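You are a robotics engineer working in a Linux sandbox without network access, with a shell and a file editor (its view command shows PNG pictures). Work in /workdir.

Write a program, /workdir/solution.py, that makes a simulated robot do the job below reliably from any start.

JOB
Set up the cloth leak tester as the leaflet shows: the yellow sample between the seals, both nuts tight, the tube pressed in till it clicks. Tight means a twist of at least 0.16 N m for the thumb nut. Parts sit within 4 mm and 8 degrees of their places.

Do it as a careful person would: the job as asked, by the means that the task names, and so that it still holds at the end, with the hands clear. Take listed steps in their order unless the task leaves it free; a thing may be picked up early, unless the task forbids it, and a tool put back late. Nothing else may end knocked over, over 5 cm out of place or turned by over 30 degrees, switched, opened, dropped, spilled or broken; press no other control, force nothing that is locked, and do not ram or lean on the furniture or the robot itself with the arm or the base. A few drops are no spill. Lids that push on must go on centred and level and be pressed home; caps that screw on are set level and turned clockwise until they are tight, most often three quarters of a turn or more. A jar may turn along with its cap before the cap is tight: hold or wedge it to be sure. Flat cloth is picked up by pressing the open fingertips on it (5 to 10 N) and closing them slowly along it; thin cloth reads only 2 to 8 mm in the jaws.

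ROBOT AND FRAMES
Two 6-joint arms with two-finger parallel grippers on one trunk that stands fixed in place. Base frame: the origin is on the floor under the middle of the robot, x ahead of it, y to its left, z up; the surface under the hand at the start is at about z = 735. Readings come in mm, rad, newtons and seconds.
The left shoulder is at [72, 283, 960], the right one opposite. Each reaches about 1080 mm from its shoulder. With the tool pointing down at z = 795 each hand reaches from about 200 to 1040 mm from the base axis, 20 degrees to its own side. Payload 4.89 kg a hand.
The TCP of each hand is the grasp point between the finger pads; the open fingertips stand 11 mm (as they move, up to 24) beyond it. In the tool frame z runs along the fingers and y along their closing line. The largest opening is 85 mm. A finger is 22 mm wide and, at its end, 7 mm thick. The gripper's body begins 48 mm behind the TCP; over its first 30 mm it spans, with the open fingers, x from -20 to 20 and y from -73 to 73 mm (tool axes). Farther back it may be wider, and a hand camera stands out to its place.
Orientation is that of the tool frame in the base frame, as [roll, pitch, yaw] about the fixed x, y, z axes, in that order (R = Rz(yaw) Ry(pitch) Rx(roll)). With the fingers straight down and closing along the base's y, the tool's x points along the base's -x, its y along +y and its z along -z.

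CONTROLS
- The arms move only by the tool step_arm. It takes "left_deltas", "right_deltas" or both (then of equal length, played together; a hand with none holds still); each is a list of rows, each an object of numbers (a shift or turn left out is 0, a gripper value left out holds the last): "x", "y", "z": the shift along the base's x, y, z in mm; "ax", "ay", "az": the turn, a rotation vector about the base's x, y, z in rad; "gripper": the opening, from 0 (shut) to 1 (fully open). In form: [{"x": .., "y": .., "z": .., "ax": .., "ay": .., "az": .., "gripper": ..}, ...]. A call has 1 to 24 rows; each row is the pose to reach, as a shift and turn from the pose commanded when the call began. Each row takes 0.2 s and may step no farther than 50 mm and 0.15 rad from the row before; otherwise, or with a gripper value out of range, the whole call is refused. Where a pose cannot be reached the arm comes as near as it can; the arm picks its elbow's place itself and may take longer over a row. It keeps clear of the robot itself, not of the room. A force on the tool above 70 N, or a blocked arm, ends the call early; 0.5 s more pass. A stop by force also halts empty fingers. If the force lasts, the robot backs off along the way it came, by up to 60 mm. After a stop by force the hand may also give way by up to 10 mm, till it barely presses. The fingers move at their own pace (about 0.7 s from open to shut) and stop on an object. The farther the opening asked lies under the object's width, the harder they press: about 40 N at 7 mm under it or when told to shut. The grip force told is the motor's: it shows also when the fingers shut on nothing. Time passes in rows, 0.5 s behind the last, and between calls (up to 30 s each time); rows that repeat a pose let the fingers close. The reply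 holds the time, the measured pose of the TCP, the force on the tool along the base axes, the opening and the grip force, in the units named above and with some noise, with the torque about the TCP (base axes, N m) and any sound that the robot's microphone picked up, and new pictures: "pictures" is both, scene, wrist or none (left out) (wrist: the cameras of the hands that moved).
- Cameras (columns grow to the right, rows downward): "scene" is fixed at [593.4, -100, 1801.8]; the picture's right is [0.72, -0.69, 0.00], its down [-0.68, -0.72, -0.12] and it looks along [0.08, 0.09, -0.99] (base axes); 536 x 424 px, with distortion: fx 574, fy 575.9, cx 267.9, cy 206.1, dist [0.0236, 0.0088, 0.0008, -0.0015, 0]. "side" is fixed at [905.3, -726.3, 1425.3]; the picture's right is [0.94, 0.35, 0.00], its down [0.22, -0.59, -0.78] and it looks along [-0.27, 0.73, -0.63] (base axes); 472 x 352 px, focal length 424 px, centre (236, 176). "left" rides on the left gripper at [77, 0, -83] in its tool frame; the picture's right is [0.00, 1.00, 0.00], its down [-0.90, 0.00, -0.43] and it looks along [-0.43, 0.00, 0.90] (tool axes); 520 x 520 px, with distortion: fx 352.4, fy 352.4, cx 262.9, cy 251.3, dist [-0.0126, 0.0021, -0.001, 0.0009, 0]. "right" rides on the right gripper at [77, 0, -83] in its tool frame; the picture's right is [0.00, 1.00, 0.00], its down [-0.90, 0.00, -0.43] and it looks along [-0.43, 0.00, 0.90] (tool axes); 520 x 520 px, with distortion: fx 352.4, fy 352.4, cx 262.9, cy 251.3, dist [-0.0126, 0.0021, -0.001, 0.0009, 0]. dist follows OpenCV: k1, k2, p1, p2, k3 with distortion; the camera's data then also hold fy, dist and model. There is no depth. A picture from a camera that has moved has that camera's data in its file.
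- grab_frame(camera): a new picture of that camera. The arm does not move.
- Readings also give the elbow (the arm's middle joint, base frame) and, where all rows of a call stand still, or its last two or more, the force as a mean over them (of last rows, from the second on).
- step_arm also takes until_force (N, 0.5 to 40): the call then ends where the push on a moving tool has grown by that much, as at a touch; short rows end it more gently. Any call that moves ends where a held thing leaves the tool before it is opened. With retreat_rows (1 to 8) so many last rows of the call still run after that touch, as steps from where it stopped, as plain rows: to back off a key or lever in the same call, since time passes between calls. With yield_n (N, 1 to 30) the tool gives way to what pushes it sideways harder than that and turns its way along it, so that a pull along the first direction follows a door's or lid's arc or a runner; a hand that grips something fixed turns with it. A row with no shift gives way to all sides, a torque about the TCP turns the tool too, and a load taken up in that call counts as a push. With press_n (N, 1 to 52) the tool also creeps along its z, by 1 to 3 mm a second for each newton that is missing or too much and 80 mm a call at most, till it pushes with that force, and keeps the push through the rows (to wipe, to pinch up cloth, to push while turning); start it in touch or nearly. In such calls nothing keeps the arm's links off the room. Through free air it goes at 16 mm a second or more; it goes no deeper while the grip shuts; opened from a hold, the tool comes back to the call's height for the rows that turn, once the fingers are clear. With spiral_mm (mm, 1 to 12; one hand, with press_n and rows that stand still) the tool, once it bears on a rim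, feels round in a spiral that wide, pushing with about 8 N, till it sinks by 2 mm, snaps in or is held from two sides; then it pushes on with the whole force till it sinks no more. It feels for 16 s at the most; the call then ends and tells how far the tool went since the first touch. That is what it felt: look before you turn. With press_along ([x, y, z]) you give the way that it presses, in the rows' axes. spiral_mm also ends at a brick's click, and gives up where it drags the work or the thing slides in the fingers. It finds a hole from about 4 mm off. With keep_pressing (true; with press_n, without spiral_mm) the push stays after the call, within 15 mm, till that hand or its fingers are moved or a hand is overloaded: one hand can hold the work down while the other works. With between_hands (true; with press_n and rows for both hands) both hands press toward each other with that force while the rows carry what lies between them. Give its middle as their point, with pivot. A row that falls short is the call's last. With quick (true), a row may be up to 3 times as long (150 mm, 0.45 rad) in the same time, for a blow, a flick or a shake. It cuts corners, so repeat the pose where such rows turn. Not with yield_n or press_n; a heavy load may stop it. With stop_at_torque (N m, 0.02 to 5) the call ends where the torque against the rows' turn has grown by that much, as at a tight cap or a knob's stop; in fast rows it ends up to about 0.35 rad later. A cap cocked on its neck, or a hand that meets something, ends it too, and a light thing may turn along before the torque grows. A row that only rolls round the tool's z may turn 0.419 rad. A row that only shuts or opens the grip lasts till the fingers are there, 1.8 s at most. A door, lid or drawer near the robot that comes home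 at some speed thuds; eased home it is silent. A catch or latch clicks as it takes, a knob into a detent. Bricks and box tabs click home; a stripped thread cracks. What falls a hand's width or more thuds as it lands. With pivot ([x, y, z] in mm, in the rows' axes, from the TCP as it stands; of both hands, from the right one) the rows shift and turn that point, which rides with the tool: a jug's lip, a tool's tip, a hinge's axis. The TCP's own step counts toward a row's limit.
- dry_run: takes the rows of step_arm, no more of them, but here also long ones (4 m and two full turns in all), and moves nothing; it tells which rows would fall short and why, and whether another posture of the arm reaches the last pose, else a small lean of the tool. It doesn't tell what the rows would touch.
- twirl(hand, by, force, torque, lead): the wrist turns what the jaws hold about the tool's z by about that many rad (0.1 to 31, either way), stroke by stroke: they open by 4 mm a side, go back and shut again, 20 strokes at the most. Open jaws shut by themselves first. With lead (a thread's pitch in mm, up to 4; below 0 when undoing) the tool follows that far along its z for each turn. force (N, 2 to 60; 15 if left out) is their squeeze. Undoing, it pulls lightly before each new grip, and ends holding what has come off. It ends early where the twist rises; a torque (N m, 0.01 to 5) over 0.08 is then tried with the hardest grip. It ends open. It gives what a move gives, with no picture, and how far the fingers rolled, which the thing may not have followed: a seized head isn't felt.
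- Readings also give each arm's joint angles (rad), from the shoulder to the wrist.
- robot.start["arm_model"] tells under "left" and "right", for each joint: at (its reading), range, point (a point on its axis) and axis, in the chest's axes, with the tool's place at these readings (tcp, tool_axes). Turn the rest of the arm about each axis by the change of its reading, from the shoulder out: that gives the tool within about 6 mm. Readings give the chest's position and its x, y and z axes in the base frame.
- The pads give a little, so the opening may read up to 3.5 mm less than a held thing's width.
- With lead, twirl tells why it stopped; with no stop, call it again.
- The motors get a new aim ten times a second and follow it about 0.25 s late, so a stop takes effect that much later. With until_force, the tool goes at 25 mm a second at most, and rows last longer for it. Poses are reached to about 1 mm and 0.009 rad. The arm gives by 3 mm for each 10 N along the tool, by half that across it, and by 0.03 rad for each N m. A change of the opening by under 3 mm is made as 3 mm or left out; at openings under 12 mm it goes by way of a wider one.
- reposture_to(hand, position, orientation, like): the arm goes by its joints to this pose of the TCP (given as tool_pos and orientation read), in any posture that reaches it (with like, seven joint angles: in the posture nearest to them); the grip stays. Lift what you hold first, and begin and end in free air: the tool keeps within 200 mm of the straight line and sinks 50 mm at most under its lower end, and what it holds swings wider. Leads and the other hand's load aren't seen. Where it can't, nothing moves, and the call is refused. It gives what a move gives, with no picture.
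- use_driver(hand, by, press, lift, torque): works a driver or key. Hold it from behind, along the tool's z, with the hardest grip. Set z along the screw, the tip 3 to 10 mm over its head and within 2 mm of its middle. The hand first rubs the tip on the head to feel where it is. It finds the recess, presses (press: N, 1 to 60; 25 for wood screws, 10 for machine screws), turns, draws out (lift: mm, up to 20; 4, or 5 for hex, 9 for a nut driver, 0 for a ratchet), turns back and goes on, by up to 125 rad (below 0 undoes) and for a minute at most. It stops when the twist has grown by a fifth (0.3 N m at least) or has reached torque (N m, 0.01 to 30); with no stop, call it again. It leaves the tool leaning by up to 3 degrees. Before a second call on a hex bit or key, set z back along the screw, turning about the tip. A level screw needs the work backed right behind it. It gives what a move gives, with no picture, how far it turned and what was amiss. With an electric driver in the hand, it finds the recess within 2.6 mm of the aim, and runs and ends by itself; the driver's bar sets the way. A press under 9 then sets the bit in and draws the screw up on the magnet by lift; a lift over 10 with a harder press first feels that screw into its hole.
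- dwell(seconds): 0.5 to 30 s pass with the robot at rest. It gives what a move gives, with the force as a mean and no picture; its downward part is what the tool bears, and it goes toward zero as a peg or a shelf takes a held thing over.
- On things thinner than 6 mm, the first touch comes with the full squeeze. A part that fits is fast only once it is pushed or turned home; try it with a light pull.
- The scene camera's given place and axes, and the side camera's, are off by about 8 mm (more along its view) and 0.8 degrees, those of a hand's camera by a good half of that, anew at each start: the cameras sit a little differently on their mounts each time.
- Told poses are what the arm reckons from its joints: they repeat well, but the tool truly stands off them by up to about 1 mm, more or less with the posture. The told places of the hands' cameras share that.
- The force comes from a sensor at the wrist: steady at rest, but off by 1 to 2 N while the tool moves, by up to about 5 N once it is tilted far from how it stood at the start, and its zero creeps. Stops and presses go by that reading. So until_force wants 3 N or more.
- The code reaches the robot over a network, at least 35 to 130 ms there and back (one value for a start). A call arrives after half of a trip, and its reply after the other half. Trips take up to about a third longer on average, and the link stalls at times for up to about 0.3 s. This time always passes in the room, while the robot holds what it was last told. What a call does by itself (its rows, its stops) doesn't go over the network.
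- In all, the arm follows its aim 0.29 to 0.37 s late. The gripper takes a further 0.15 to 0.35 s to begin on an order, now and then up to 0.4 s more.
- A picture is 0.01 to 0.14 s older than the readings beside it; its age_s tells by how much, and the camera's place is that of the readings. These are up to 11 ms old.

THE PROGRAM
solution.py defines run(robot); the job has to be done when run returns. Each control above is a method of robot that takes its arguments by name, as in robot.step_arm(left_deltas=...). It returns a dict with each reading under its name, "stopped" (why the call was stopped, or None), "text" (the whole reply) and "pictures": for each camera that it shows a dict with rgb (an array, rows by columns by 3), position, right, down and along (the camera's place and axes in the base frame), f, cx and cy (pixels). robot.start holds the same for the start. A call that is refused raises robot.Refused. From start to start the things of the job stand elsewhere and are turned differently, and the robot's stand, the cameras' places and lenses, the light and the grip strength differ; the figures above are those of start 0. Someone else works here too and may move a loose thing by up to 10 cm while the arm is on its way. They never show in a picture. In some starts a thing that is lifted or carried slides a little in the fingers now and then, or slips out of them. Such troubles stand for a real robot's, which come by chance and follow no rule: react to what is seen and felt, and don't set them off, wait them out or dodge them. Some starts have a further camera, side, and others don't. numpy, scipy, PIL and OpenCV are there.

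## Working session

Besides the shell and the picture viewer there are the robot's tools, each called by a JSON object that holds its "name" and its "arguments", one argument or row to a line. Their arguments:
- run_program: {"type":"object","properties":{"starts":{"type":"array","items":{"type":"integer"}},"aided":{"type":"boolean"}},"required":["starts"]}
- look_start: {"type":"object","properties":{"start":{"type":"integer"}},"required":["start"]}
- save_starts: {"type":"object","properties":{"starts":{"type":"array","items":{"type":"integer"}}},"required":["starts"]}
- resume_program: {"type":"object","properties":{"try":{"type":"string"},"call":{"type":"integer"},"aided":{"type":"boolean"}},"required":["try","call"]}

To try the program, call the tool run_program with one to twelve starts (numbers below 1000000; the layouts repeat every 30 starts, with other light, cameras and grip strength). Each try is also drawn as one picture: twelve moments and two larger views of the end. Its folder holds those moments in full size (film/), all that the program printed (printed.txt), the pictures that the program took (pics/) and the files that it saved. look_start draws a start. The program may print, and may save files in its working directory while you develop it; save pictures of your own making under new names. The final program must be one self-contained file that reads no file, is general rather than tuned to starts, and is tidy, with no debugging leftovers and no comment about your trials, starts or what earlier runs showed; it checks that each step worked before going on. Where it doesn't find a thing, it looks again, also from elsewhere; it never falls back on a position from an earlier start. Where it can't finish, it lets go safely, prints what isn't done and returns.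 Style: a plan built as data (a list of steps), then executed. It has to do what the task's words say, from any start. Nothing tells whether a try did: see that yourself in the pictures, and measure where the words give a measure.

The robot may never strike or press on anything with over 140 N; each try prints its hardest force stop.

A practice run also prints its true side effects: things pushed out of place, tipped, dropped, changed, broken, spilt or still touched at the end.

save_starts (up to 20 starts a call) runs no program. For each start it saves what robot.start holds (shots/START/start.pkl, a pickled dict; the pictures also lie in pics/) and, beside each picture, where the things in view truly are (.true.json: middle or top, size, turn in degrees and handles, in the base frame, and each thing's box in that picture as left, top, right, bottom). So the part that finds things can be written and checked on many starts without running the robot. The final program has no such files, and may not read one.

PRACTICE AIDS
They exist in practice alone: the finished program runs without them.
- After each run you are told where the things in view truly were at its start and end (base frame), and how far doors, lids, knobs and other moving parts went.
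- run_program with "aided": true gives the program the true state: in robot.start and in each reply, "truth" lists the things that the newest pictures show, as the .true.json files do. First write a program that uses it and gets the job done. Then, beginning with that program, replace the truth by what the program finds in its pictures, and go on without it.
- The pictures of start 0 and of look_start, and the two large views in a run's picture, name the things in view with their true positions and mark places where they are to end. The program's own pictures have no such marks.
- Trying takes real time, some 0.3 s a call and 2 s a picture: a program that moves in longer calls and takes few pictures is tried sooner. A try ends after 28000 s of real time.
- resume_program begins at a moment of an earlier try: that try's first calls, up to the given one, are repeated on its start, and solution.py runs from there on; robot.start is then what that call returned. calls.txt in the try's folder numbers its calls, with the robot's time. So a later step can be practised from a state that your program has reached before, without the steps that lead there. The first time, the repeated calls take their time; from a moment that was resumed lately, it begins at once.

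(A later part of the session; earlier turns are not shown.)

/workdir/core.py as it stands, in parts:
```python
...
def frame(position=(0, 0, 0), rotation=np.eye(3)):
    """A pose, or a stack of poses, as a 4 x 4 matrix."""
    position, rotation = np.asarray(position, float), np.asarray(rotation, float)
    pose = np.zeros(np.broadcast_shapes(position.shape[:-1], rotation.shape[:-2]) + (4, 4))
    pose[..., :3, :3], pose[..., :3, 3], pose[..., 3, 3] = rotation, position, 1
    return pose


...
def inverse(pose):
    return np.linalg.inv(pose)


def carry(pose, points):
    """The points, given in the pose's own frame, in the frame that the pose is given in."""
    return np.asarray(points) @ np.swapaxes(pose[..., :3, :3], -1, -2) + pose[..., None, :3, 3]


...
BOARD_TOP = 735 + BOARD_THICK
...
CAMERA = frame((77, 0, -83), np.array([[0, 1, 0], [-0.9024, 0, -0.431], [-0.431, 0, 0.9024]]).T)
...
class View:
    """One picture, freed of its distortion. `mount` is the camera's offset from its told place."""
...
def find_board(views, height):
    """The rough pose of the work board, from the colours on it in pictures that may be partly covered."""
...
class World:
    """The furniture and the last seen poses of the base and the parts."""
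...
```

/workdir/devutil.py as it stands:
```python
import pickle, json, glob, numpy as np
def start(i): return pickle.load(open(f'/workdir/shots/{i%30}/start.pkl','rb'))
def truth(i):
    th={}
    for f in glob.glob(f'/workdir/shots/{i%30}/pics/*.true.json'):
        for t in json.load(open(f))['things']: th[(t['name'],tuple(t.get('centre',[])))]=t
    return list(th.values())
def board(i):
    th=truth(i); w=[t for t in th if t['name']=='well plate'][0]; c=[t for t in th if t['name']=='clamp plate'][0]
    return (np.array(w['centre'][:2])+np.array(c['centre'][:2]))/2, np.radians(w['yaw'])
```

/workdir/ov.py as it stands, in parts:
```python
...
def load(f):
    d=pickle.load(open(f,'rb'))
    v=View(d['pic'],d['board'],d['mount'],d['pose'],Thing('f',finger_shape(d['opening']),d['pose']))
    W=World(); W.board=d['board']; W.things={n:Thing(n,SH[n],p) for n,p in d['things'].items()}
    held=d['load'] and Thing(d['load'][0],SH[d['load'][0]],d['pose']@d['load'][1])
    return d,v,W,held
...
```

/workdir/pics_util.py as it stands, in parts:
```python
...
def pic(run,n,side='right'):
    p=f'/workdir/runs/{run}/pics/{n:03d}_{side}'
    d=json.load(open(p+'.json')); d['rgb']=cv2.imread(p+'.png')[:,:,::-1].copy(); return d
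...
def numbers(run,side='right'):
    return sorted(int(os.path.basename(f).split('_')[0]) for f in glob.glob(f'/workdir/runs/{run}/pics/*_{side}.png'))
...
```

{"name": "run_program", "arguments": {
  "starts": [121,168,182,192,205,219]
}}

```text
start 121: the program ran to its end; ended at 1159 s after 321 calls; force stops 0; side effects: none; picture: runs/024_start121/film.png
truly, at the start (base frame, mm): drip cup middle [574.0, -559.0, 769.0], turned -138.0 degrees; leg sleeve middle [651.0, -210.0, 744.0], turned 94.0 degrees; leg sleeve middle [500.0, -346.0, 773.0], turned 26.0 degrees; well plate middle [445.0, -320.0, 769.0], turned -90.0 degrees; seal ring middle [550.0, -390.0, 757.0], turned -90.0 degrees; seal ring middle [550.0, -305.0, 757.0], turned -90.0 degrees; cloth sample hoop middle [550.0, -220.0, 758.0], turned -90.0 degrees; clamp plate middle [445.0, -780.0, 766.0], turned -90.0 degrees; funnel middle [533.0, -896.0, 776.0], turned 103.0 degrees; thumb nut middle [335.0, -720.0, 753.0], turned -90.0 degrees; thumb nut middle [320.0, -791.0, 753.0], turned 46.0 degrees; sight tube middle [555.0, -720.0, 821.0], turned -90.0 degrees
truly, at the end (base frame, mm): drip cup middle [465.0, -550.0, 785.0], turned -93.0 degrees; leg sleeve middle [465.0, -608.0, 789.0], turned 143.0 degrees; leg sleeve middle [465.0, -492.0, 789.0], turned 24.0 degrees; well plate middle [465.0, -550.0, 832.0], turned -90.0 degrees; seal ring middle [465.0, -551.0, 843.0], turned -120.0 degrees; seal ring middle [465.0, -551.0, 828.0], turned -31.0 degrees; cloth sample hoop middle [465.0, -550.0, 835.0], turned -165.0 degrees; clamp plate middle [465.0, -549.0, 858.0], turned -90.0 degrees; funnel middle [464.0, -549.0, 1013.0], turned 90.0 degrees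; thumb nut middle [465.0, -492.0, 862.0], turned 138.0 degrees; thumb nut middle [465.0, -608.0, 862.0], turned -100.0 degrees; sight tube middle [465.0, -549.0, 930.0], turned -68.0 degrees
Trouble: the sleeve 2 is not between the fingers
Trouble: the seal 1 slipped out of the fingers

start 168: the program ran to its end; ended at 1147 s after 319 calls; force stops 0; side effects: none; picture: runs/024_start168/film.png
truly, at the start (base frame, mm): drip cup middle [431.0, -21.0, 769.0], turned -143.0 degrees; leg sleeve middle [595.0, 243.0, 744.0], turned 55.0 degrees; leg sleeve middle [676.0, -174.0, 773.0], turned -86.0 degrees; well plate middle [647.0, -18.0, 769.0], turned -45.0 degrees; seal ring middle [771.0, 7.0, 757.0], turned -45.0 degrees; seal ring middle [711.0, 67.0, 757.0], turned -45.0 degrees; cloth sample hoop middle [651.0, 127.0, 758.0], turned -45.0 degrees; clamp plate middle [972.0, -343.0, 766.0], turned -45.0 degrees; funnel middle [1119.0, -330.0, 776.0], turned 127.0 degrees; thumb nut middle [837.0, -368.0, 753.0], turned -132.0 degrees; thumb nut middle [902.0, -428.0, 753.0], turned -45.0 degrees; sight tube middle [1008.0, -223.0, 821.0], turned -45.0 degrees; grey work board middle [810.0, -180.0, 753.0], turned -45.0 degrees; tester base middle [824.0, -166.0, 807.0], turned -45.0 degrees
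truly, at the end (base frame, mm): drip cup middle [823.0, -167.0, 785.0], turned -173.0 degrees; leg sleeve middle [864.0, -207.0, 789.0], turned -7.0 degrees; leg sleeve middle [782.0, -126.0, 789.0], turned -70.0 degrees; well plate middle [823.0, -167.0, 832.0], turned -45.0 degrees; seal ring middle [822.0, -168.0, 843.0], turned -72.0 degrees; seal ring middle [822.0, -166.0, 828.0], turned -73.0 degrees; cloth sample hoop middle [822.0, -168.0, 835.0], turned -148.0 degrees; clamp plate middle [824.0, -166.0, 858.0], turned -45.0 degrees; funnel middle [824.0, -166.0, 1013.0], turned 103.0 degrees; thumb nut middle [782.0, -126.0, 862.0], turned 66.0 degrees; thumb nut middle [864.0, -208.0, 862.0], turned -175.0 degrees; sight tube middle [824.0, -166.0, 930.0], turned -75.0 degrees
truly, parts that move: door turns from 0 (shut) to 100 (open) degrees: 0 at the start, 0 to 0 on the way, 0 at the end

start 182: the program ran to its end; ended at 1241 s after 373 calls; force stops 0; side effects: none; picture: runs/024_start182/film.png
truly, at the start (base frame, mm): drip cup middle [640.0, -125.0, 769.0], turned -139.0 degrees; leg sleeve middle [751.0, -144.0, 773.0], turned 113.0 degrees; leg sleeve middle [551.0, -62.0, 773.0], turned -165.0 degrees; well plate middle [647.0, 53.0, 769.0], turned -45.0 degrees; seal ring middle [771.0, 78.0, 757.0], turned -45.0 degrees; seal ring middle [711.0, 138.0, 757.0], turned -45.0 degrees; cloth sample hoop middle [651.0, 198.0, 758.0], turned -45.0 degrees; clamp plate middle [972.0, -272.0, 766.0], turned -45.0 degrees; funnel middle [915.0, -25.0, 776.0], turned -138.0 degrees; thumb nut middle [852.0, -308.0, 753.0], turned -45.0 degrees; thumb nut middle [902.0, -357.0, 753.0], turned -45.0 degrees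; sight tube middle [1008.0, -152.0, 821.0], turned -45.0 degrees
truly, at the end (base frame, mm): drip cup middle [824.0, -95.0, 785.0], turned -94.0 degrees; leg sleeve middle [783.0, -54.0, 789.0], turned 141.0 degrees; leg sleeve middle [865.0, -136.0, 789.0], turned -115.0 degrees; well plate middle [824.0, -95.0, 832.0], turned -45.0 degrees; seal ring middle [824.0, -95.0, 828.0], turned -60.0 degrees; seal ring middle [825.0, -94.0, 843.0], turned -75.0 degrees; cloth sample hoop middle [824.0, -95.0, 835.0], turned -120.0 degrees; clamp plate middle [824.0, -96.0, 858.0], turned -45.0 degrees; funnel middle [824.0, -95.0, 1013.0], turned -153.0 degrees; thumb nut middle [783.0, -54.0, 862.0], turned -178.0 degrees; thumb nut middle [865.0, -136.0, 862.0], turned 137.0 degrees; sight tube middle [824.0, -96.0, 930.0], turned -75.0 degrees
truly, parts that move: door turns from 0 (shut) to 100 (open) degrees: 0 at the start, 0 to 0 on the way, 0 at the end

start 192: the program ran to its end; ended at 1072 s after 301 calls; force stops 0; side effects: none; picture: runs/024_start192/film.png
truly, at the start (base frame, mm): drip cup middle [615.0, -176.0, 764.0], turned 155.0 degrees; leg sleeve middle [541.0, -40.0, 773.0], turned 110.0 degrees; leg sleeve middle [629.0, -93.0, 773.0], turned -48.0 degrees; well plate middle [682.0, 18.0, 769.0], turned -45.0 degrees; seal ring middle [806.0, 42.0, 757.0], turned -45.0 degrees; seal ring middle [746.0, 103.0, 757.0], turned -45.0 degrees; cloth sample hoop middle [686.0, 163.0, 758.0], turned -45.0 degrees; clamp plate middle [1008.0, -308.0, 766.0], turned -45.0 degrees; funnel middle [1119.0, -308.0, 776.0], turned -62.0 degrees; thumb nut middle [887.0, -343.0, 753.0], turned -45.0 degrees; thumb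 nut middle [937.0, -392.0, 753.0], turned -45.0 degrees; sight tube middle [1043.0, -187.0, 821.0], turned -45.0 degrees
truly, at the end (base frame, mm): drip cup middle [860.0, -131.0, 785.0], turned -145.0 degrees; leg sleeve middle [818.0, -89.0, 789.0], turned 140.0 degrees; leg sleeve middle [900.0, -172.0, 789.0], turned -123.0 degrees; well plate middle [859.0, -130.0, 832.0], turned -45.0 degrees; seal ring middle [859.0, -131.0, 843.0], turned -75.0 degrees; seal ring middle [859.0, -131.0, 828.0], turned -91.0 degrees; cloth sample hoop middle [859.0, -131.0, 835.0], turned -121.0 degrees; clamp plate middle [859.0, -131.0, 858.0], turned -46.0 degrees; funnel middle [857.0, -131.0, 1013.0], turned -92.0 degrees; thumb nut middle [900.0, -172.0, 862.0], turned 139.0 degrees; thumb nut middle [818.0, -90.0, 862.0], turned 152.0 degrees; sight tube middle [859.0, -131.0, 930.0], turned -75.0 degrees
truly, parts that move: door turns from 0 (shut) to 100 (open) degrees: 0 at the start, 0 to 0 on the way, 0 at the end
Trouble: the clamp plate slipped out of the fingers

start 205: the program ran to its end; ended at 1110 s after 317 calls; force stops 0; side effects: none; picture: runs/024_start205/film.png
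truly, at the start (base frame, mm): drip cup middle [591.0, 78.0, 769.0], turned 101.0 degrees; leg sleeve middle [735.0, -62.0, 773.0], turned -117.0 degrees; leg sleeve middle [706.0, 3.0, 773.0], turned -148.0 degrees; well plate middle [612.0, 230.0, 769.0], turned -45.0 degrees; seal ring middle [735.0, 255.0, 757.0], turned -45.0 degrees; seal ring middle [675.0, 315.0, 757.0], turned -45.0 degrees; cloth sample hoop middle [615.0, 375.0, 758.0], turned -45.0 degrees; clamp plate middle [937.0, -95.0, 766.0], turned -45.0 degrees; funnel middle [1061.0, -73.0, 776.0], turned 30.0 degrees; thumb nut middle [793.0, -136.0, 753.0], turned -9.0 degrees; thumb nut middle [852.0, -185.0, 753.0], turned -72.0 degrees; sight tube middle [972.0, 25.0, 821.0], turned -45.0 degrees; tester leaflet middle [951.0, 285.0, 868.0], turned -45.0 degrees; grey work board middle [774.0, 67.0, 753.0], turned -45.0 degrees; tester base middle [788.0, 81.0, 807.0], turned -45.0 degrees
truly, at the end (base frame, mm): drip cup middle [788.0, 81.0, 785.0], turned 116.0 degrees; leg sleeve middle [829.0, 40.0, 789.0], turned -157.0 degrees; leg sleeve middle [748.0, 122.0, 789.0], turned -128.0 degrees; well plate middle [788.0, 82.0, 832.0], turned -45.0 degrees; seal ring middle [788.0, 82.0, 843.0], turned -75.0 degrees; seal ring middle [789.0, 82.0, 828.0], turned -75.0 degrees; cloth sample hoop middle [788.0, 82.0, 835.0], turned -120.0 degrees; clamp plate middle [788.0, 81.0, 858.0], turned -45.0 degrees; funnel middle [787.0, 81.0, 1013.0], turned 15.0 degrees; thumb nut middle [747.0, 122.0, 862.0], turned -144.0 degrees; thumb nut middle [829.0, 40.0, 862.0], turned 112.0 degrees; sight tube middle [788.0, 81.0, 930.0], turned -74.0 degrees

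start 219: the program ran to its end; ended at 1151 s after 347 calls; force stops 0; side effects: none; picture: runs/024_start219/film.png
truly, at the start (base frame, mm): drip cup middle [657.0, -260.0, 769.0], turned -23.0 degrees; leg sleeve middle [738.0, -287.0, 773.0], turned 160.0 degrees; leg sleeve middle [535.0, -134.0, 773.0], turned -5.0 degrees; well plate middle [647.0, -18.0, 769.0], turned -45.0 degrees; seal ring middle [771.0, 7.0, 757.0], turned -45.0 degrees; seal ring middle [711.0, 67.0, 757.0], turned -45.0 degrees; cloth sample hoop middle [651.0, 127.0, 758.0], turned -45.0 degrees; clamp plate middle [972.0, -343.0, 766.0], turned -45.0 degrees; funnel middle [1114.0, -307.0, 776.0], turned 70.0 degrees; thumb nut middle [842.0, -368.0, 753.0], turned -66.0 degrees; thumb nut middle [902.0, -411.0, 753.0], turned -134.0 degrees; sight tube middle [1008.0, -223.0, 821.0], turned -45.0 degrees; tester base middle [824.0, -166.0, 807.0], turned -45.0 degrees; grey work board middle [810.0, -180.0, 753.0], turned -45.0 degrees; tester leaflet middle [976.0, 50.0, 868.0], turned -45.0 degrees
truly, at the end (base frame, mm): drip cup middle [824.0, -166.0, 785.0], turned 1.0 degrees; leg sleeve middle [782.0, -125.0, 789.0], turned -169.0 degrees; leg sleeve middle [865.0, -207.0, 789.0], turned -96.0 degrees; well plate middle [825.0, -166.0, 832.0], turned -45.0 degrees; seal ring middle [825.0, -167.0, 843.0], turned -71.0 degrees; seal ring middle [825.0, -167.0, 828.0], turned -60.0 degrees; cloth sample hoop middle [825.0, -167.0, 835.0], turned -120.0 degrees; clamp plate middle [824.0, -166.0, 858.0], turned -45.0 degrees; funnel middle [823.0, -165.0, 1013.0], turned 26.0 degrees; thumb nut middle [783.0, -125.0, 862.0], turned 155.0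 degrees; thumb nut middle [865.0, -207.0, 862.0], turned 78.0 degrees; sight tube middle [824.0, -166.0, 930.0], turned -74.0 degrees
truly, parts that move: door turns from 0 (shut) to 100 (open) degrees: 0 at the start, 0 to 0 on the way, 0 at the end
Trouble: the cup is not between the fingers
Trouble: the seal 1 slipped out of the fingers
Trouble: the nut 2 slipped out of the fingers
```

```bash
cd /workdir; cmp solution.py core.py && echo same; head -5 runs/024_start121/calls.txt | cut -c1-250; grep -n "left the tool" runs/024_*/calls.txt | cut -c1-250; ls runs/024_start121 runs/024_start121/pics | head -20; cat pics_util.py
```

```text
same
1 6.4 s step_arm
2 10.9 s step_arm
3 16.6 s step_arm
4 17.5 s step_arm
5 20.2 s step_arm
runs/024_start121:
calls.txt
film
film.png
pics
printed.txt
solution.py

runs/024_start121/pics:
000_left.json
000_left.png
000_right.json
000_right.png
000_scene.json
000_scene.png
000_side.json
000_side.png
006_right.json
006_right.png
008_right.json
"""views from the pictures of a run without harness"""
import json,glob,os
from core import *
import devutil
np.set_printoptions(suppress=True,linewidth=200,precision=2)
def pic(run,n,side='right'):
    p=f'/workdir/runs/{run}/pics/{n:03d}_{side}'
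    d=json.load(open(p+'.json')); d['rgb']=cv2.imread(p+'.png')[:,:,::-1].copy(); return d
def view(run,n,board,mount,opening=85,side='right'):
    d=pic(run,n,side); told=View(d).told; tool=told@inverse(CAMERA)
    v=View(d,board,mount,tool,Thing('f',finger_shape(opening),tool)); v.tool=tool; return v
def numbers(run,side='right'):
    return sorted(int(os.path.basename(f).split('_')[0]) for f in glob.glob(f'/workdir/runs/{run}/pics/*_{side}.png'))
def bearings(run):
    W=World(); W.board[:]=find_board([View(pic(run,0,'scene'))],BOARD_TOP); mount=np.eye(4)
    ns=[n for n in numbers(run) if n>0][:9]
    vs=[view(run,n,W.board,mount) for n in ns]
    base=W.search('base',BASE,vs[:4],W.spot(0,20),60); W.things['base']=base
    W.things['base']=calibrate(base,vs,mount,[]); W.board[:]=W.base.pose@inverse(BASE_ON_BOARD)
    return W,mount,vs
def build(W,upto):
    for s in PUTS.values():
        if s.part==upto: break
        W.things[s.part]=Thing(s.part,s.shape,W.things[s.host].pose@frame(s.seat))
```

```bash
cd /workdir; cat > t44.py <<'E'
"""list of pictures of a plain run with the tool's place in the board frame"""
import sys,json,glob,os
from core import *
import pics_util as P
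run=sys.argv[1]; W=World(); W.board[:]=find_board([View(P.pic(run,0,'scene'))],BOARD_TOP)
out=[]
for side in('right','left'):
  for n in P.numbers(run,side):
    if n and int(sys.argv[2])<=n<=int(sys.argv[3]):
        d=json.load(open(f'runs/{run}/pics/{n:03d}_{side}.json')); axes=np.array([d["right"],d["down"],d["along"]]).T
        tool=frame(d['position'],axes)@inverse(CAMERA); p=carry(inverse(W.board),[tool[:3,3]])[0]
        out.append((n,f"{n}{side[0]}({p[0]:.0f},{p[1]:.0f},{p[2]:.0f})"))
print(' '.join(s for _,s in sorted(out)))
E
export OMP_NUM_THREADS=1; python3 t44.py 024_start121 20 190; echo; python3 t44.py 024_start219 20 200
```

```text
21r(-2,99,210) 24r(-7,26,224) 27r(-1,29,225) 31r(-1,136,138) 34r(-1,136,46) 37r(-1,136,78) 40r(-10,27,102) 43r(-10,27,70) 49r(-9,26,102) 52r(-214,62,157) 55r(-215,62,65) 58r(-215,62,97) 62r(-69,27,199) 64r(-68,27,193) 70r(-68,27,114) 74r(-69,28,81) 77r(-69,28,199) 81r(-345,145,98) 84r(-348,184,18) 89r(-345,145,97) 93r(-268,162,88) 96r(-279,208,16) 100r(-279,208,47) 105r(32,32,194) 107r(32,32,188) 112r(32,32,169) 116r(33,31,77) 119r(33,31,195) 121r(-240,7,117) 124r(-240,7,25) 127r(-241,7,57) 130r(-11,28,151) 133r(-11,28,144) 136r(-11,28,126) 139r(-11,28,88) 143r(-10,28,150) 145r(-254,114,124) 147r(-255,112,34) 152r(-256,112,63) 157r(-127,-43,241) 160r(-109,24,248) 163r(-146,24,248) 165r(-151,44,117) 168r(-151,43,25) 172r(-151,43,55) 175r(-10,27,145) 177r(-10,28,127) 183r(-10,28,143) 185r(-341,112,124) 187r(-340,113,32)

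21r(9,32,236) 24r(7,5,238) 27r(13,10,239) 30r(-42,-168,138) 33r(-42,-167,46) 38r(-42,-167,138) 41r(-47,-109,140) 44r(-47,-108,48) 49r(-47,-109,79) 53r(10,16,102) 55r(10,17,71) 61r(10,17,102) 64r(35,-130,158) 67r(35,-129,66) 70r(35,-130,98) 74r(-48,17,200) 76r(-48,17,192) 85r(-48,16,199) 88r(-217,-165,159) 90r(-217,-164,68) 94r(-217,-165,99) 97r(68,17,201) 100r(69,16,194) 107r(68,16,201) 109r(-219,-4,118) 112r(-219,-3,25) 115r(-219,-4,57) 119r(10,17,152) 121r(11,16,143) 128r(11,16,150) 130r(-232,101,127) 133r(-235,101,35) 137r(-235,102,65) 143r(-100,-158,241) 145r(-77,-93,248) 149r(-113,-94,248) 151r(-117,-54,117) 153r(-110,-59,117) 156r(-111,-58,25) 160r(-111,-59,56) 163r(13,17,146) 165r(12,17,128) 172r(12,17,145) 174r(-320,101,126) 177r(-320,101,33) 180r(-320,101,65) 183r(11,17,150) 185r(11,17,129) 190r(11,17,150) 192r(-150,101,126) 194r(-149,101,34) 198r(-150,101,65)
```

```bash
cd /workdir; cat > sheet.py <<'E'
import sys,cv2,numpy as np,glob
run=sys.argv[1]; k=float(sys.argv[2]); cols=int(sys.argv[3]); ims=[]
for a in sys.argv[4:]:
    r,n=a.split(':') if ':' in a else (run,a)
    im=cv2.imread(glob.glob(f'/workdir/runs/{r}/pics/{int(n):03d}_*.png')[0]); im=cv2.resize(im,None,fx=k,fy=k,interpolation=cv2.INTER_AREA)
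    cv2.putText(im,a,(3,14),0,.5,(0,255,255),1); ims.append(im)
while len(ims)%cols: ims.append(0*ims[0])
cv2.imwrite('/workdir/v/a.png',np.vstack([np.hstack(ims[r:r+cols]) for r in range(0,len(ims),cols)]))
E
python3 sheet.py 024_start121 0.7 3 81 84 89 024_start219:30 024_start219:33 024_start219:38
```

```text
(no output)
```

View /workdir/v/a.png

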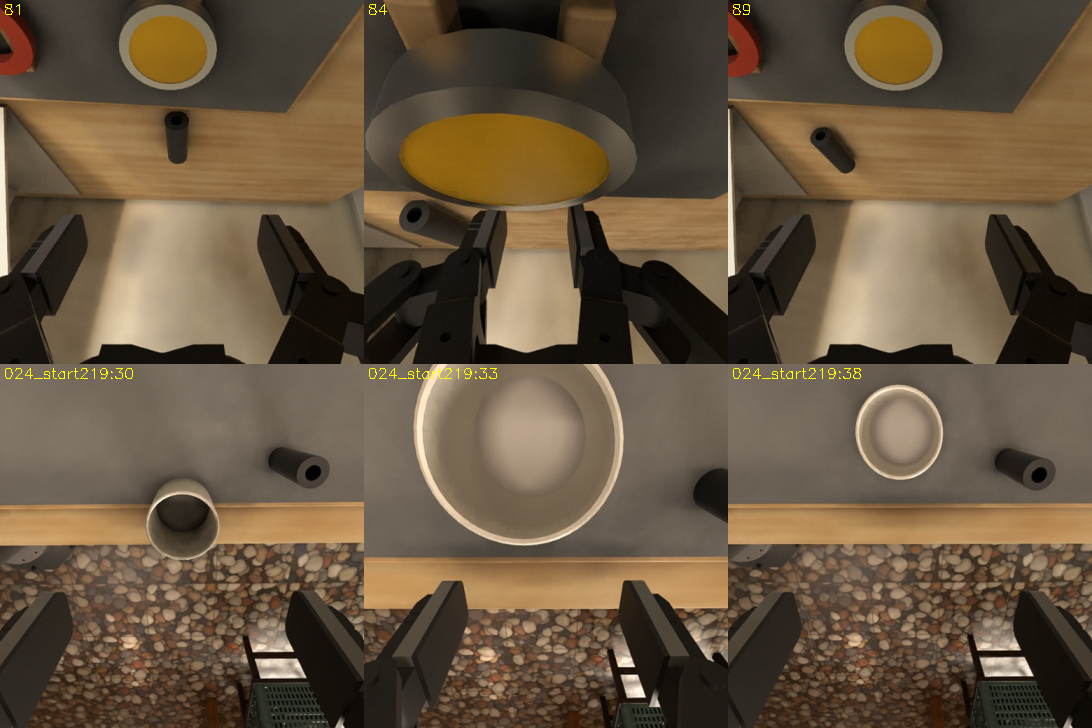

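{"name": "run_program", "arguments": {
  "starts": [240,244,245,246,247,253,254,255,256,257,259,260]
}}

```text
start 240: the program ran to its end; ended at 1043 s after 291 calls; force stops 0; side effects: none; picture: runs/025_start240/film.png
truly, at the start (base frame, mm): drip cup middle [687.0, -201.0, 769.0], turned -49.0 degrees; leg sleeve middle [541.0, 340.0, 773.0], turned 136.0 degrees; leg sleeve middle [518.0, 40.0, 773.0], turned 30.0 degrees; well plate middle [576.0, 124.0, 769.0], turned -45.0 degrees; seal ring middle [700.0, 148.0, 757.0], turned -45.0 degrees; seal ring middle [640.0, 209.0, 757.0], turned -45.0 degrees; cloth sample hoop middle [580.0, 269.0, 758.0], turned -45.0 degrees; clamp plate middle [902.0, -202.0, 766.0], turned -45.0 degrees; funnel middle [979.0, -154.0, 776.0], turned 134.0 degrees; thumb nut middle [771.0, -226.0, 753.0], turned 158.0 degrees; thumb nut middle [831.0, -286.0, 753.0], turned -45.0 degrees; sight tube middle [937.0, -81.0, 821.0], turned -45.0 degrees; grey work board middle [739.0, -39.0, 753.0], turned -45.0 degrees; tester base middle [753.0, -25.0, 807.0], turned -45.0 degrees
truly, at the end (base frame, mm): drip cup middle [752.0, -25.0, 785.0], turned -4.0 degrees; leg sleeve middle [794.0, -66.0, 789.0], turned 122.0 degrees; leg sleeve middle [712.0, 17.0, 789.0], turned 45.0 degrees; well plate middle [753.0, -24.0, 832.0], turned -45.0 degrees; seal ring middle [754.0, -25.0, 843.0], turned -75.0 degrees; seal ring middle [753.0, -25.0, 828.0], turned -15.0 degrees; cloth sample hoop middle [753.0, -25.0, 835.0], turned -115.0 degrees; clamp plate middle [753.0, -25.0, 858.0], turned -45.0 degrees; funnel middle [753.0, -25.0, 1013.0], turned 119.0 degrees; thumb nut middle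 [712.0, 16.0, 862.0], turned 25.0 degrees; thumb nut middle [794.0, -66.0, 862.0], turned 138.0 degrees; sight tube middle [753.0, -25.0, 930.0], turned -15.0 degrees

start 244: the program ran to its end; ended at 1163 s after 345 calls; force stops 0; side effects: none; picture: runs/025_start244/film.png
truly, at the start (base frame, mm): drip cup middle [353.0, -45.0, 769.0], turned -151.0 degrees; leg sleeve middle [369.0, -178.0, 773.0], turned 62.0 degrees; leg sleeve middle [344.0, -120.0, 773.0], turned -169.0 degrees; well plate middle [495.0, 130.0, 769.0], turned -90.0 degrees; seal ring middle [600.0, 60.0, 757.0], turned -90.0 degrees; seal ring middle [600.0, 145.0, 757.0], turned -90.0 degrees; cloth sample hoop middle [600.0, 230.0, 758.0], turned -90.0 degrees; clamp plate middle [495.0, -330.0, 766.0], turned -90.0 degrees; funnel middle [623.0, -331.0, 776.0], turned -73.0 degrees; thumb nut middle [385.0, -270.0, 753.0], turned -90.0 degrees; thumb nut middle [385.0, -340.0, 753.0], turned -90.0 degrees; sight tube middle [605.0, -270.0, 821.0], turned -90.0 degrees; tester leaflet middle [776.0, -93.0, 868.0], turned -91.0 degrees; tester base middle [515.0, -100.0, 807.0], turned -90.0 degrees; grey work board middle [495.0, -100.0, 753.0], turned -90.0 degrees
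truly, at the end (base frame, mm): drip cup middle [514.0, -100.0, 785.0], turned 179.0 degrees; leg sleeve middle [515.0, -158.0, 789.0], turned 36.0 degrees; leg sleeve middle [515.0, -42.0, 789.0], turned -141.0 degrees; well plate middle [515.0, -101.0, 832.0], turned -90.0 degrees; seal ring middle [515.0, -101.0, 828.0], turned -105.0 degrees; seal ring middle [515.0, -100.0, 843.0], turned -60.0 degrees; cloth sample hoop middle [515.0, -101.0, 835.0], turned -165.0 degrees; clamp plate middle [514.0, -101.0, 858.0], turned -90.0 degrees; funnel middle [513.0, -100.0, 1013.0], turned -45.0 degrees; thumb nut middle [515.0, -42.0, 862.0], turned 137.0 degrees; thumb nut middle [515.0, -158.0, 862.0], turned 128.0 degrees; sight tube middle [514.0, -101.0, 930.0], turned -60.0 degrees

start 245: the program ran to its end; ended at 1000 s after 292 calls; force stops 0; side effects: none; picture: runs/025_start245/film.png
truly, at the start (base frame, mm): drip cup middle [920.0, -42.0, 769.0], turned -33.0 degrees; leg sleeve middle [755.0, -197.0, 773.0], turned 116.0 degrees; leg sleeve middle [694.0, -37.0, 773.0], turned -145.0 degrees; well plate middle [647.0, 53.0, 769.0], turned -45.0 degrees; seal ring middle [771.0, 78.0, 757.0], turned -45.0 degrees; seal ring middle [711.0, 138.0, 757.0], turned -45.0 degrees; cloth sample hoop middle [651.0, 198.0, 758.0], turned -45.0 degrees; clamp plate middle [972.0, -272.0, 766.0], turned -45.0 degrees; funnel middle [940.0, -446.0, 776.0], turned 135.0 degrees; thumb nut middle [852.0, -308.0, 753.0], turned -45.0 degrees; thumb nut middle [902.0, -357.0, 753.0], turned -45.0 degrees; sight tube middle [1008.0, -152.0, 821.0], turned -45.0 degrees; tester base middle [824.0, -95.0, 807.0], turned -45.0 degrees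; grey work board middle [810.0, -110.0, 753.0], turned -45.0 degrees
truly, at the end (base frame, mm): drip cup middle [823.0, -95.0, 785.0], turned 42.0 degrees; leg sleeve middle [784.0, -54.0, 789.0], turned 98.0 degrees; leg sleeve middle [865.0, -137.0, 789.0], turned 177.0 degrees; well plate middle [824.0, -96.0, 832.0], turned -45.0 degrees; seal ring middle [825.0, -97.0, 828.0], turned -75.0 degrees; seal ring middle [825.0, -97.0, 843.0], turned -76.0 degrees; cloth sample hoop middle [824.0, -97.0, 835.0], turned -120.0 degrees; clamp plate middle [824.0, -95.0, 858.0], turned -45.0 degrees; funnel middle [825.0, -96.0, 1013.0], turned -180.0 degrees; thumb nut middle [783.0, -55.0, 862.0], turned -168.0 degrees; thumb nut middle [865.0, -137.0, 862.0], turned 170.0 degrees; sight tube middle [824.0, -95.0, 930.0], turned -75.0 degrees
truly, parts that move: door turns from 0 (shut) to 100 (open) degrees: 0 at the start, 0 to 0 on the way, 0 at the end

start 246: the program ran to its end; ended at 1057 s after 300 calls; force stops 0; side effects: none; picture: runs/025_start246/film.png
truly, at the start (base frame, mm): drip cup middle [566.0, -95.0, 769.0], turned 75.0 degrees; leg sleeve middle [653.0, -124.0, 773.0], turned -87.0 degrees; leg sleeve middle [524.0, -377.0, 773.0], turned -168.0 degrees; well plate middle [495.0, -270.0, 769.0], turned -90.0 degrees; seal ring middle [600.0, -340.0, 757.0], turned -90.0 degrees; seal ring middle [600.0, -255.0, 757.0], turned -90.0 degrees; cloth sample hoop middle [600.0, -170.0, 758.0], turned -90.0 degrees; clamp plate middle [495.0, -730.0, 766.0], turned -90.0 degrees; funnel middle [552.0, -864.0, 776.0], turned -23.0 degrees; thumb nut middle [404.0, -687.0, 753.0], turned 1.0 degrees;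 thumb nut middle [385.0, -740.0, 753.0], turned -90.0 degrees; sight tube middle [605.0, -670.0, 821.0], turned -90.0 degrees; tester base middle [515.0, -500.0, 807.0], turned -90.0 degrees; grey work board middle [495.0, -500.0, 753.0], turned -90.0 degrees
truly, at the end (base frame, mm): drip cup middle [515.0, -500.0, 785.0], turned 44.0 degrees; leg sleeve middle [515.0, -557.0, 789.0], turned -115.0 degrees; leg sleeve middle [515.0, -442.0, 789.0], turned 174.0 degrees; well plate middle [515.0, -500.0, 832.0], turned -90.0 degrees; seal ring middle [515.0, -500.0, 828.0], turned -120.0 degrees; seal ring middle [515.0, -500.0, 843.0], turned -119.0 degrees; cloth sample hoop middle [515.0, -500.0, 835.0], turned -165.0 degrees; clamp plate middle [515.0, -500.0, 858.0], turned -90.0 degrees; funnel middle [515.0, -501.0, 1013.0], turned -22.0 degrees; thumb nut middle [515.0, -442.0, 862.0], turned -116.0 degrees; thumb nut middle [515.0, -558.0, 862.0], turned 109.0 degrees; sight tube middle [515.0, -500.0, 930.0], turned -60.0 degrees

start 247: the program ran to its end; ended at 1037 s after 299 calls; force stops 0; side effects: none; picture: runs/025_start247/film.png
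truly, at the start (base frame, mm): drip cup middle [624.0, -104.0, 769.0], turned -54.0 degrees; leg sleeve middle [673.0, -233.0, 773.0], turned -43.0 degrees; leg sleeve middle [528.0, -6.0, 773.0], turned -18.0 degrees; well plate middle [647.0, -18.0, 769.0], turned -45.0 degrees; seal ring middle [771.0, 7.0, 757.0], turned -45.0 degrees; seal ring middle [711.0, 67.0, 757.0], turned -45.0 degrees; cloth sample hoop middle [651.0, 127.0, 758.0], turned -45.0 degrees; clamp plate middle [972.0, -343.0, 766.0], turned -45.0 degrees; funnel middle [1056.0, -440.0, 776.0], turned -32.0 degrees; thumb nut middle [842.0, -374.0, 753.0], turned -55.0 degrees; thumb nut middle [902.0, -428.0, 753.0], turned -45.0 degrees; sight tube middle [1008.0, -223.0, 821.0], turned -45.0 degrees; grey work board middle [810.0, -180.0, 753.0], turned -45.0 degrees; tester base middle [824.0, -166.0, 807.0], turned -45.0 degrees
truly, at the end (base frame, mm): drip cup middle [824.0, -166.0, 785.0], turned -40.0 degrees; leg sleeve middle [783.0, -126.0, 789.0], turned -12.0 degrees; leg sleeve middle [865.0, -207.0, 789.0], turned 11.0 degrees; well plate middle [824.0, -167.0, 832.0], turned -45.0 degrees; seal ring middle [824.0, -167.0, 843.0], turned -77.0 degrees; seal ring middle [824.0, -167.0, 828.0], turned -75.0 degrees; cloth sample hoop middle [824.0, -167.0, 835.0], turned -120.0 degrees; clamp plate middle [824.0, -166.0, 858.0], turned -45.0 degrees; funnel middle [823.0, -166.0, 1013.0], turned -47.0 degrees; thumb nut middle [783.0, -125.0, 862.0], turned 156.0 degrees; thumb nut middle [865.0, -207.0, 862.0], turned 167.0 degrees; sight tube middle [824.0, -166.0, 930.0], turned -75.0 degrees
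truly, parts that move: door turns from 0 (shut) to 100 (open) degrees: 0 at the start, 0 to 0 on the way, 0 at the end
Trouble: the cup is not between the fingers

start 253: the program ran to its end; ended at 1055 s after 302 calls; force stops 0; side effects: none; picture: runs/025_start253/film.png
truly, at the start (base frame, mm): drip cup middle [448.0, 7.0, 769.0], turned 18.0 degrees; leg sleeve middle [453.0, -75.0, 762.0], turned -99.0 degrees; leg sleeve middle [544.0, -127.0, 773.0], turned 22.0 degrees; well plate middle [612.0, 18.0, 769.0], turned -45.0 degrees; seal ring middle [735.0, 42.0, 757.0], turned -45.0 degrees; seal ring middle [675.0, 103.0, 757.0], turned -45.0 degrees; cloth sample hoop middle [615.0, 163.0, 758.0], turned -45.0 degrees; clamp plate middle [937.0, -308.0, 766.0], turned -45.0 degrees; funnel middle [1102.0, -279.0, 776.0], turned -92.0 degrees; thumb nut middle [832.0, -335.0, 753.0], turned 145.0 degrees; thumb nut middle [866.0, -392.0, 753.0], turned -45.0 degrees; sight tube middle [972.0, -187.0, 821.0], turned -45.0 degrees; tester base middle [788.0, -131.0, 807.0], turned -45.0 degrees; grey work board middle [774.0, -145.0, 753.0], turned -45.0 degrees
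truly, at the end (base frame, mm): drip cup middle [789.0, -131.0, 785.0], turned 22.0 degrees; leg sleeve middle [747.0, -90.0, 789.0], turned -144.0 degrees; leg sleeve middle [829.0, -172.0, 789.0], turned 66.0 degrees; well plate middle [788.0, -130.0, 832.0], turned -45.0 degrees; seal ring middle [789.0, -131.0, 843.0], turned -80.0 degrees; seal ring middle [789.0, -131.0, 828.0], turned -81.0 degrees; cloth sample hoop middle [789.0, -131.0, 835.0], turned -120.0 degrees; clamp plate middle [789.0, -130.0, 858.0], turned -45.0 degrees; funnel middle [788.0, -130.0, 1013.0], turned -136.0 degrees; thumb nut middle [747.0, -90.0, 862.0], turned -15.0 degrees; thumb nut middle [829.0, -172.0, 862.0], turned 169.0 degrees; sight tube middle [789.0, -130.0, 930.0], turned -15.0 degrees
truly, parts that move: door lever turns from 0 (shut) to 40 (open) degrees: -0 at the start, -0 to -0 on the way, -0 at the end; door turns from 0 (shut) to 100 (open) degrees: 0 at the start, 0 to 0 on the way, 0 at the end

start 254: the program ran to its end; ended at 1494 s after 491 calls; force stops 0; side effects: none; picture: runs/025_start254/film.png
truly, at the start (base frame, mm): drip cup middle [527.0, 326.0, 769.0], turned -69.0 degrees; leg sleeve middle [448.0, 73.0, 773.0], turned 48.0 degrees; leg sleeve middle [626.0, -134.0, 773.0], turned -31.0 degrees; well plate middle [576.0, 124.0, 769.0], turned -45.0 degrees; seal ring middle [700.0, 148.0, 757.0], turned -45.0 degrees; seal ring middle [640.0, 209.0, 757.0], turned -45.0 degrees; cloth sample hoop middle [580.0, 269.0, 758.0], turned -45.0 degrees; clamp plate middle [902.0, -202.0, 766.0], turned -45.0 degrees; funnel middle [974.0, -134.0, 776.0], turned 51.0 degrees; thumb nut middle [781.0,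 -237.0, 753.0], turned -45.0 degrees; thumb nut middle [831.0, -286.0, 753.0], turned -45.0 degrees; sight tube middle [937.0, -81.0, 821.0], turned -45.0 degrees; tester base middle [753.0, -25.0, 807.0], turned -45.0 degrees; grey work board middle [739.0, -39.0, 753.0], turned -45.0 degrees; tester leaflet middle [933.0, 155.0, 868.0], turned -45.0 degrees
truly, at the end (base frame, mm): drip cup middle [753.0, -25.0, 785.0], turned -114.0 degrees; leg sleeve middle [712.0, 16.0, 789.0], turned 36.0 degrees; leg sleeve middle [794.0, -66.0, 789.0], turned 14.0 degrees; well plate middle [753.0, -25.0, 832.0], turned -45.0 degrees; seal ring middle [754.0, -26.0, 843.0], turned -75.0 degrees; seal ring middle [754.0, -26.0, 828.0], turned 0.0 degrees; cloth sample hoop middle [754.0, -26.0, 835.0], turned -119.0 degrees; clamp plate middle [754.0, -25.0, 858.0], turned -45.0 degrees; funnel middle [754.0, -26.0, 1013.0], turned 90.0 degrees; thumb nut middle [712.0, 16.0, 862.0], turned -178.0 degrees; thumb nut middle [794.0, -66.0, 862.0], turned -151.0 degrees; sight tube middle [754.0, -25.0, 930.0], turned -15.0 degrees
Trouble: the seal 1 slipped out of the fingers

start 255: the program ran to its end; ended at 1073 s after 300 calls; force stops 0; side effects: none; picture: runs/025_start255/film.png
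truly, at the start (base frame, mm): drip cup middle [318.0, -646.0, 769.0], turned -97.0 degrees; leg sleeve middle [503.0, -419.0, 773.0], turned -79.0 degrees; leg sleeve middle [310.0, -207.0, 773.0], turned -95.0 degrees; well plate middle [445.0, -320.0, 769.0], turned -90.0 degrees; seal ring middle [550.0, -390.0, 757.0], turned -90.0 degrees; seal ring middle [550.0, -305.0, 757.0], turned -90.0 degrees; cloth sample hoop middle [550.0, -220.0, 758.0], turned -90.0 degrees; clamp plate middle [445.0, -780.0, 766.0], turned -90.0 degrees; funnel middle [603.0, -873.0, 776.0], turned 178.0 degrees; thumb nut middle [335.0, -720.0, 753.0], turned -90.0 degrees; thumb nut middle [332.0, -774.0, 753.0], turned -141.0 degrees; sight tube middle [555.0, -720.0, 821.0], turned -90.0 degrees; tester base middle [465.0, -550.0, 807.0], turned -90.0 degrees; grey work board middle [445.0, -550.0, 753.0], turned -90.0 degrees; tester leaflet middle [720.0, -550.0, 868.0], turned -90.0 degrees
truly, at the end (base frame, mm): drip cup middle [464.0, -549.0, 785.0], turned -49.0 degrees; leg sleeve middle [465.0, -492.0, 789.0], turned -99.0 degrees; leg sleeve middle [465.0, -608.0, 789.0], turned -96.0 degrees; well plate middle [465.0, -550.0, 832.0], turned -90.0 degrees; seal ring middle [466.0, -550.0, 843.0], turned -120.0 degrees; seal ring middle [466.0, -551.0, 828.0], turned -120.0 degrees; cloth sample hoop middle [466.0, -551.0, 835.0], turned 180.0 degrees; clamp plate middle [465.0, -550.0, 858.0], turned -90.0 degrees; funnel middle [466.0, -550.0, 1013.0], turned -122.0 degrees; thumb nut middle [465.0, -492.0, 862.0], turned 123.0 degrees; thumb nut middle [465.0, -608.0, 862.0], turned 60.0 degrees; sight tube middle [465.0, -550.0, 930.0], turned -60.0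 degrees

start 256: the program ran to its end; ended at 1141 s after 326 calls; force stops 0; side effects: none; picture: runs/025_start256/film.png
truly, at the start (base frame, mm): drip cup middle [309.0, -190.0, 769.0], turned 75.0 degrees; leg sleeve middle [291.0, -408.0, 773.0], turned 122.0 degrees; leg sleeve middle [349.0, -444.0, 773.0], turned 92.0 degrees; well plate middle [445.0, -270.0, 769.0], turned -90.0 degrees; seal ring middle [550.0, -340.0, 757.0], turned -90.0 degrees; seal ring middle [550.0, -255.0, 757.0], turned -90.0 degrees; cloth sample hoop middle [550.0, -170.0, 758.0], turned -90.0 degrees; clamp plate middle [445.0, -730.0, 766.0], turned -90.0 degrees; funnel middle [586.0, -807.0, 776.0], turned 165.0 degrees; thumb nut middle [364.0, -660.0, 753.0], turned -94.0 degrees; thumb nut middle [348.0, -751.0, 753.0], turned 116.0 degrees; sight tube middle [555.0, -670.0, 821.0], turned -90.0 degrees
truly, at the end (base frame, mm): drip cup middle [464.0, -500.0, 785.0], turned 74.0 degrees; leg sleeve middle [464.0, -442.0, 789.0], turned 121.0 degrees; well plate middle [465.0, -500.0, 832.0], turned -90.0 degrees; seal ring middle [465.0, -501.0, 843.0], turned -120.0 degrees; seal ring middle [466.0, -501.0, 828.0], turned -125.0 degrees; cloth sample hoop middle [465.0, -501.0, 835.0], turned -160.0 degrees; clamp plate middle [465.0, -499.0, 858.0], turned -90.0 degrees; funnel middle [465.0, -500.0, 1013.0], turned 70.0 degrees; thumb nut middle [464.0, -442.0, 862.0], turned 150.0 degrees; thumb nut middle [465.0, -558.0, 862.0], turned -50.0 degrees; sight tube middle [465.0, -499.0, 930.0], turned -75.0 degrees
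Trouble: the well plate slipped out of the fingers
Trouble: the funnel slipped out of the fingers

start 257: the program ran to its end; ended at 1116 s after 321 calls; force stops 0; side effects: none; picture: runs/025_start257/film.png
truly, at the start (base frame, mm): drip cup middle [339.0, -277.0, 769.0], turned -33.0 degrees; leg sleeve middle [284.0, -521.0, 773.0], turned 7.0 degrees; leg sleeve middle [558.0, -161.0, 773.0], turned 0.0 degrees; well plate middle [445.0, -320.0, 769.0], turned -90.0 degrees; seal ring middle [550.0, -390.0, 757.0], turned -90.0 degrees; seal ring middle [550.0, -305.0, 757.0], turned -90.0 degrees; cloth sample hoop middle [550.0, -220.0, 758.0], turned -90.0 degrees; clamp plate middle [445.0, -780.0, 766.0], turned -90.0 degrees; funnel middle [555.0, -867.0, 776.0], turned 22.0 degrees; thumb nut middle [335.0, -720.0, 753.0], turned -90.0 degrees; thumb nut middle [349.0, -771.0, 753.0], turned 163.0 degrees; sight tube middle [555.0, -720.0, 821.0], turned -90.0 degrees
truly, at the end (base frame, mm): drip cup middle [465.0, -550.0, 785.0], turned -30.0 degrees; leg sleeve middle [465.0, -492.0, 789.0], turned 7.0 degrees; leg sleeve middle [465.0, -608.0, 789.0], turned 0.0 degrees; well plate middle [465.0, -550.0, 832.0], turned -90.0 degrees; seal ring middle [465.0, -551.0, 843.0], turned -114.0 degrees; seal ring middle [465.0, -550.0, 828.0], turned -60.0 degrees; cloth sample hoop middle [465.0, -550.0, 835.0], turned -165.0 degrees; clamp plate middle [465.0, -550.0, 858.0], turned -90.0 degrees; funnel middle [465.0, -551.0, 1013.0], turned 6.0 degrees; thumb nut middle [465.0, -492.0, 862.0], turned 107.0 degrees; thumb nut middle [465.0, -608.0, 862.0], turned -8.0 degrees; sight tube middle [465.0, -550.0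, 930.0], turned -60.0 degrees
Trouble: the fingers met something on their way to the cup

start 259: the program ran to its end; ended at 1023 s after 295 calls; force stops 0; side effects: none; picture: runs/025_start259/film.png
truly, at the start (base frame, mm): drip cup middle [522.0, -6.0, 769.0], turned 70.0 degrees; leg sleeve middle [674.0, -226.0, 762.0], turned 57.0 degrees; leg sleeve middle [575.0, -84.0, 773.0], turned -128.0 degrees; well plate middle [612.0, 88.0, 769.0], turned -45.0 degrees; seal ring middle [735.0, 113.0, 757.0], turned -45.0 degrees; seal ring middle [675.0, 173.0, 757.0], turned -45.0 degrees; cloth sample hoop middle [615.0, 233.0, 758.0], turned -45.0 degrees; clamp plate middle [937.0, -237.0, 766.0], turned -45.0 degrees; funnel middle [1032.0, -323.0, 776.0], turned -176.0 degrees; thumb nut middle [817.0, -272.0, 753.0], turned -45.0 degrees; thumb nut middle [866.0, -322.0, 753.0], turned -45.0 degrees; sight tube middle [972.0, -117.0, 821.0], turned -45.0 degrees; tester base middle [788.0, -60.0, 807.0], turned -45.0 degrees; grey work board middle [774.0, -74.0, 753.0], turned -45.0 degrees; tester leaflet middle [969.0, 120.0, 868.0], turned -45.0 degrees
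truly, at the end (base frame, mm): drip cup middle [789.0, -59.0, 785.0], turned 100.0 degrees; leg sleeve middle [747.0, -19.0, 789.0], turned 98.0 degrees; leg sleeve middle [830.0, -101.0, 789.0], turned -112.0 degrees; well plate middle [788.0, -60.0, 832.0], turned -45.0 degrees; seal ring middle [789.0, -61.0, 828.0], turned -75.0 degrees; seal ring middle [789.0, -61.0, 843.0], turned -76.0 degrees; cloth sample hoop middle [789.0, -61.0, 835.0], turned -120.0 degrees; clamp plate middle [789.0, -60.0, 858.0], turned -45.0 degrees; funnel middle [787.0, -60.0, 1013.0], turned 169.0 degrees; thumb nut middle [748.0, -19.0, 862.0], turned 152.0 degrees; thumb nut middle [829.0, -101.0, 862.0], turned -175.0 degrees; sight tube middle [789.0, -60.0, 930.0], turned -60.0 degrees
Trouble: the fingers met something on their way to the cup

start 260: the program ran to its end; ended at 1177 s after 316 calls; force stops 0; side effects: none; picture: runs/025_start260/film.png
truly, at the start (base frame, mm): drip cup middle [456.0, 80.0, 769.0], turned 8.0 degrees; leg sleeve middle [520.0, -81.0, 773.0], turned -100.0 degrees; leg sleeve middle [554.0, -42.0, 773.0], turned -24.0 degrees; well plate middle [612.0, 18.0, 769.0], turned -45.0 degrees; seal ring middle [735.0, 42.0, 757.0], turned -45.0 degrees; seal ring middle [675.0, 103.0, 757.0], turned -45.0 degrees; cloth sample hoop middle [615.0, 163.0, 758.0], turned -45.0 degrees; clamp plate middle [937.0, -308.0, 766.0], turned -45.0 degrees; funnel middle [781.0, -300.0, 776.0], turned 171.0 degrees; thumb nut middle [837.0, -349.0, 753.0], turned 43.0 degrees; thumb nut middle [866.0, -392.0, 753.0], turned -45.0 degrees; sight tube middle [972.0, -187.0, 821.0], turned -45.0 degrees; tester base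 middle [788.0, -131.0, 807.0], turned -45.0 degrees; grey work board middle [774.0, -145.0, 753.0], turned -45.0 degrees
truly, at the end (base frame, mm): drip cup middle [788.0, -130.0, 785.0], turned 7.0 degrees; leg sleeve middle [829.0, -172.0, 789.0], turned -71.0 degrees; leg sleeve middle [748.0, -90.0, 789.0], turned -7.0 degrees; well plate middle [789.0, -130.0, 832.0], turned -45.0 degrees; seal ring middle [789.0, -131.0, 828.0], turned -75.0 degrees; seal ring middle [788.0, -130.0, 843.0], turned -75.0 degrees; cloth sample hoop middle [788.0, -131.0, 835.0], turned -120.0 degrees; clamp plate middle [788.0, -130.0, 858.0], turned -45.0 degrees; funnel middle [788.0, -131.0, 1013.0], turned -174.0 degrees; thumb nut middle [829.0, -172.0, 862.0], turned -108.0 degrees; thumb nut middle [747.0, -90.0, 862.0], turned 167.0 degrees; sight tube middle [788.0, -130.0, 930.0], turned -15.0 degrees
truly, parts that move: door lever turns from 0 (shut) to 40 (open) degrees: -0 at the start, -0 to -0 on the way, -0 at the end; door turns from 0 (shut) to 100 (open) degrees: 0 at the start, 0 to 0 on the way, 0 at the end
Trouble: there is no way to take the tube
```

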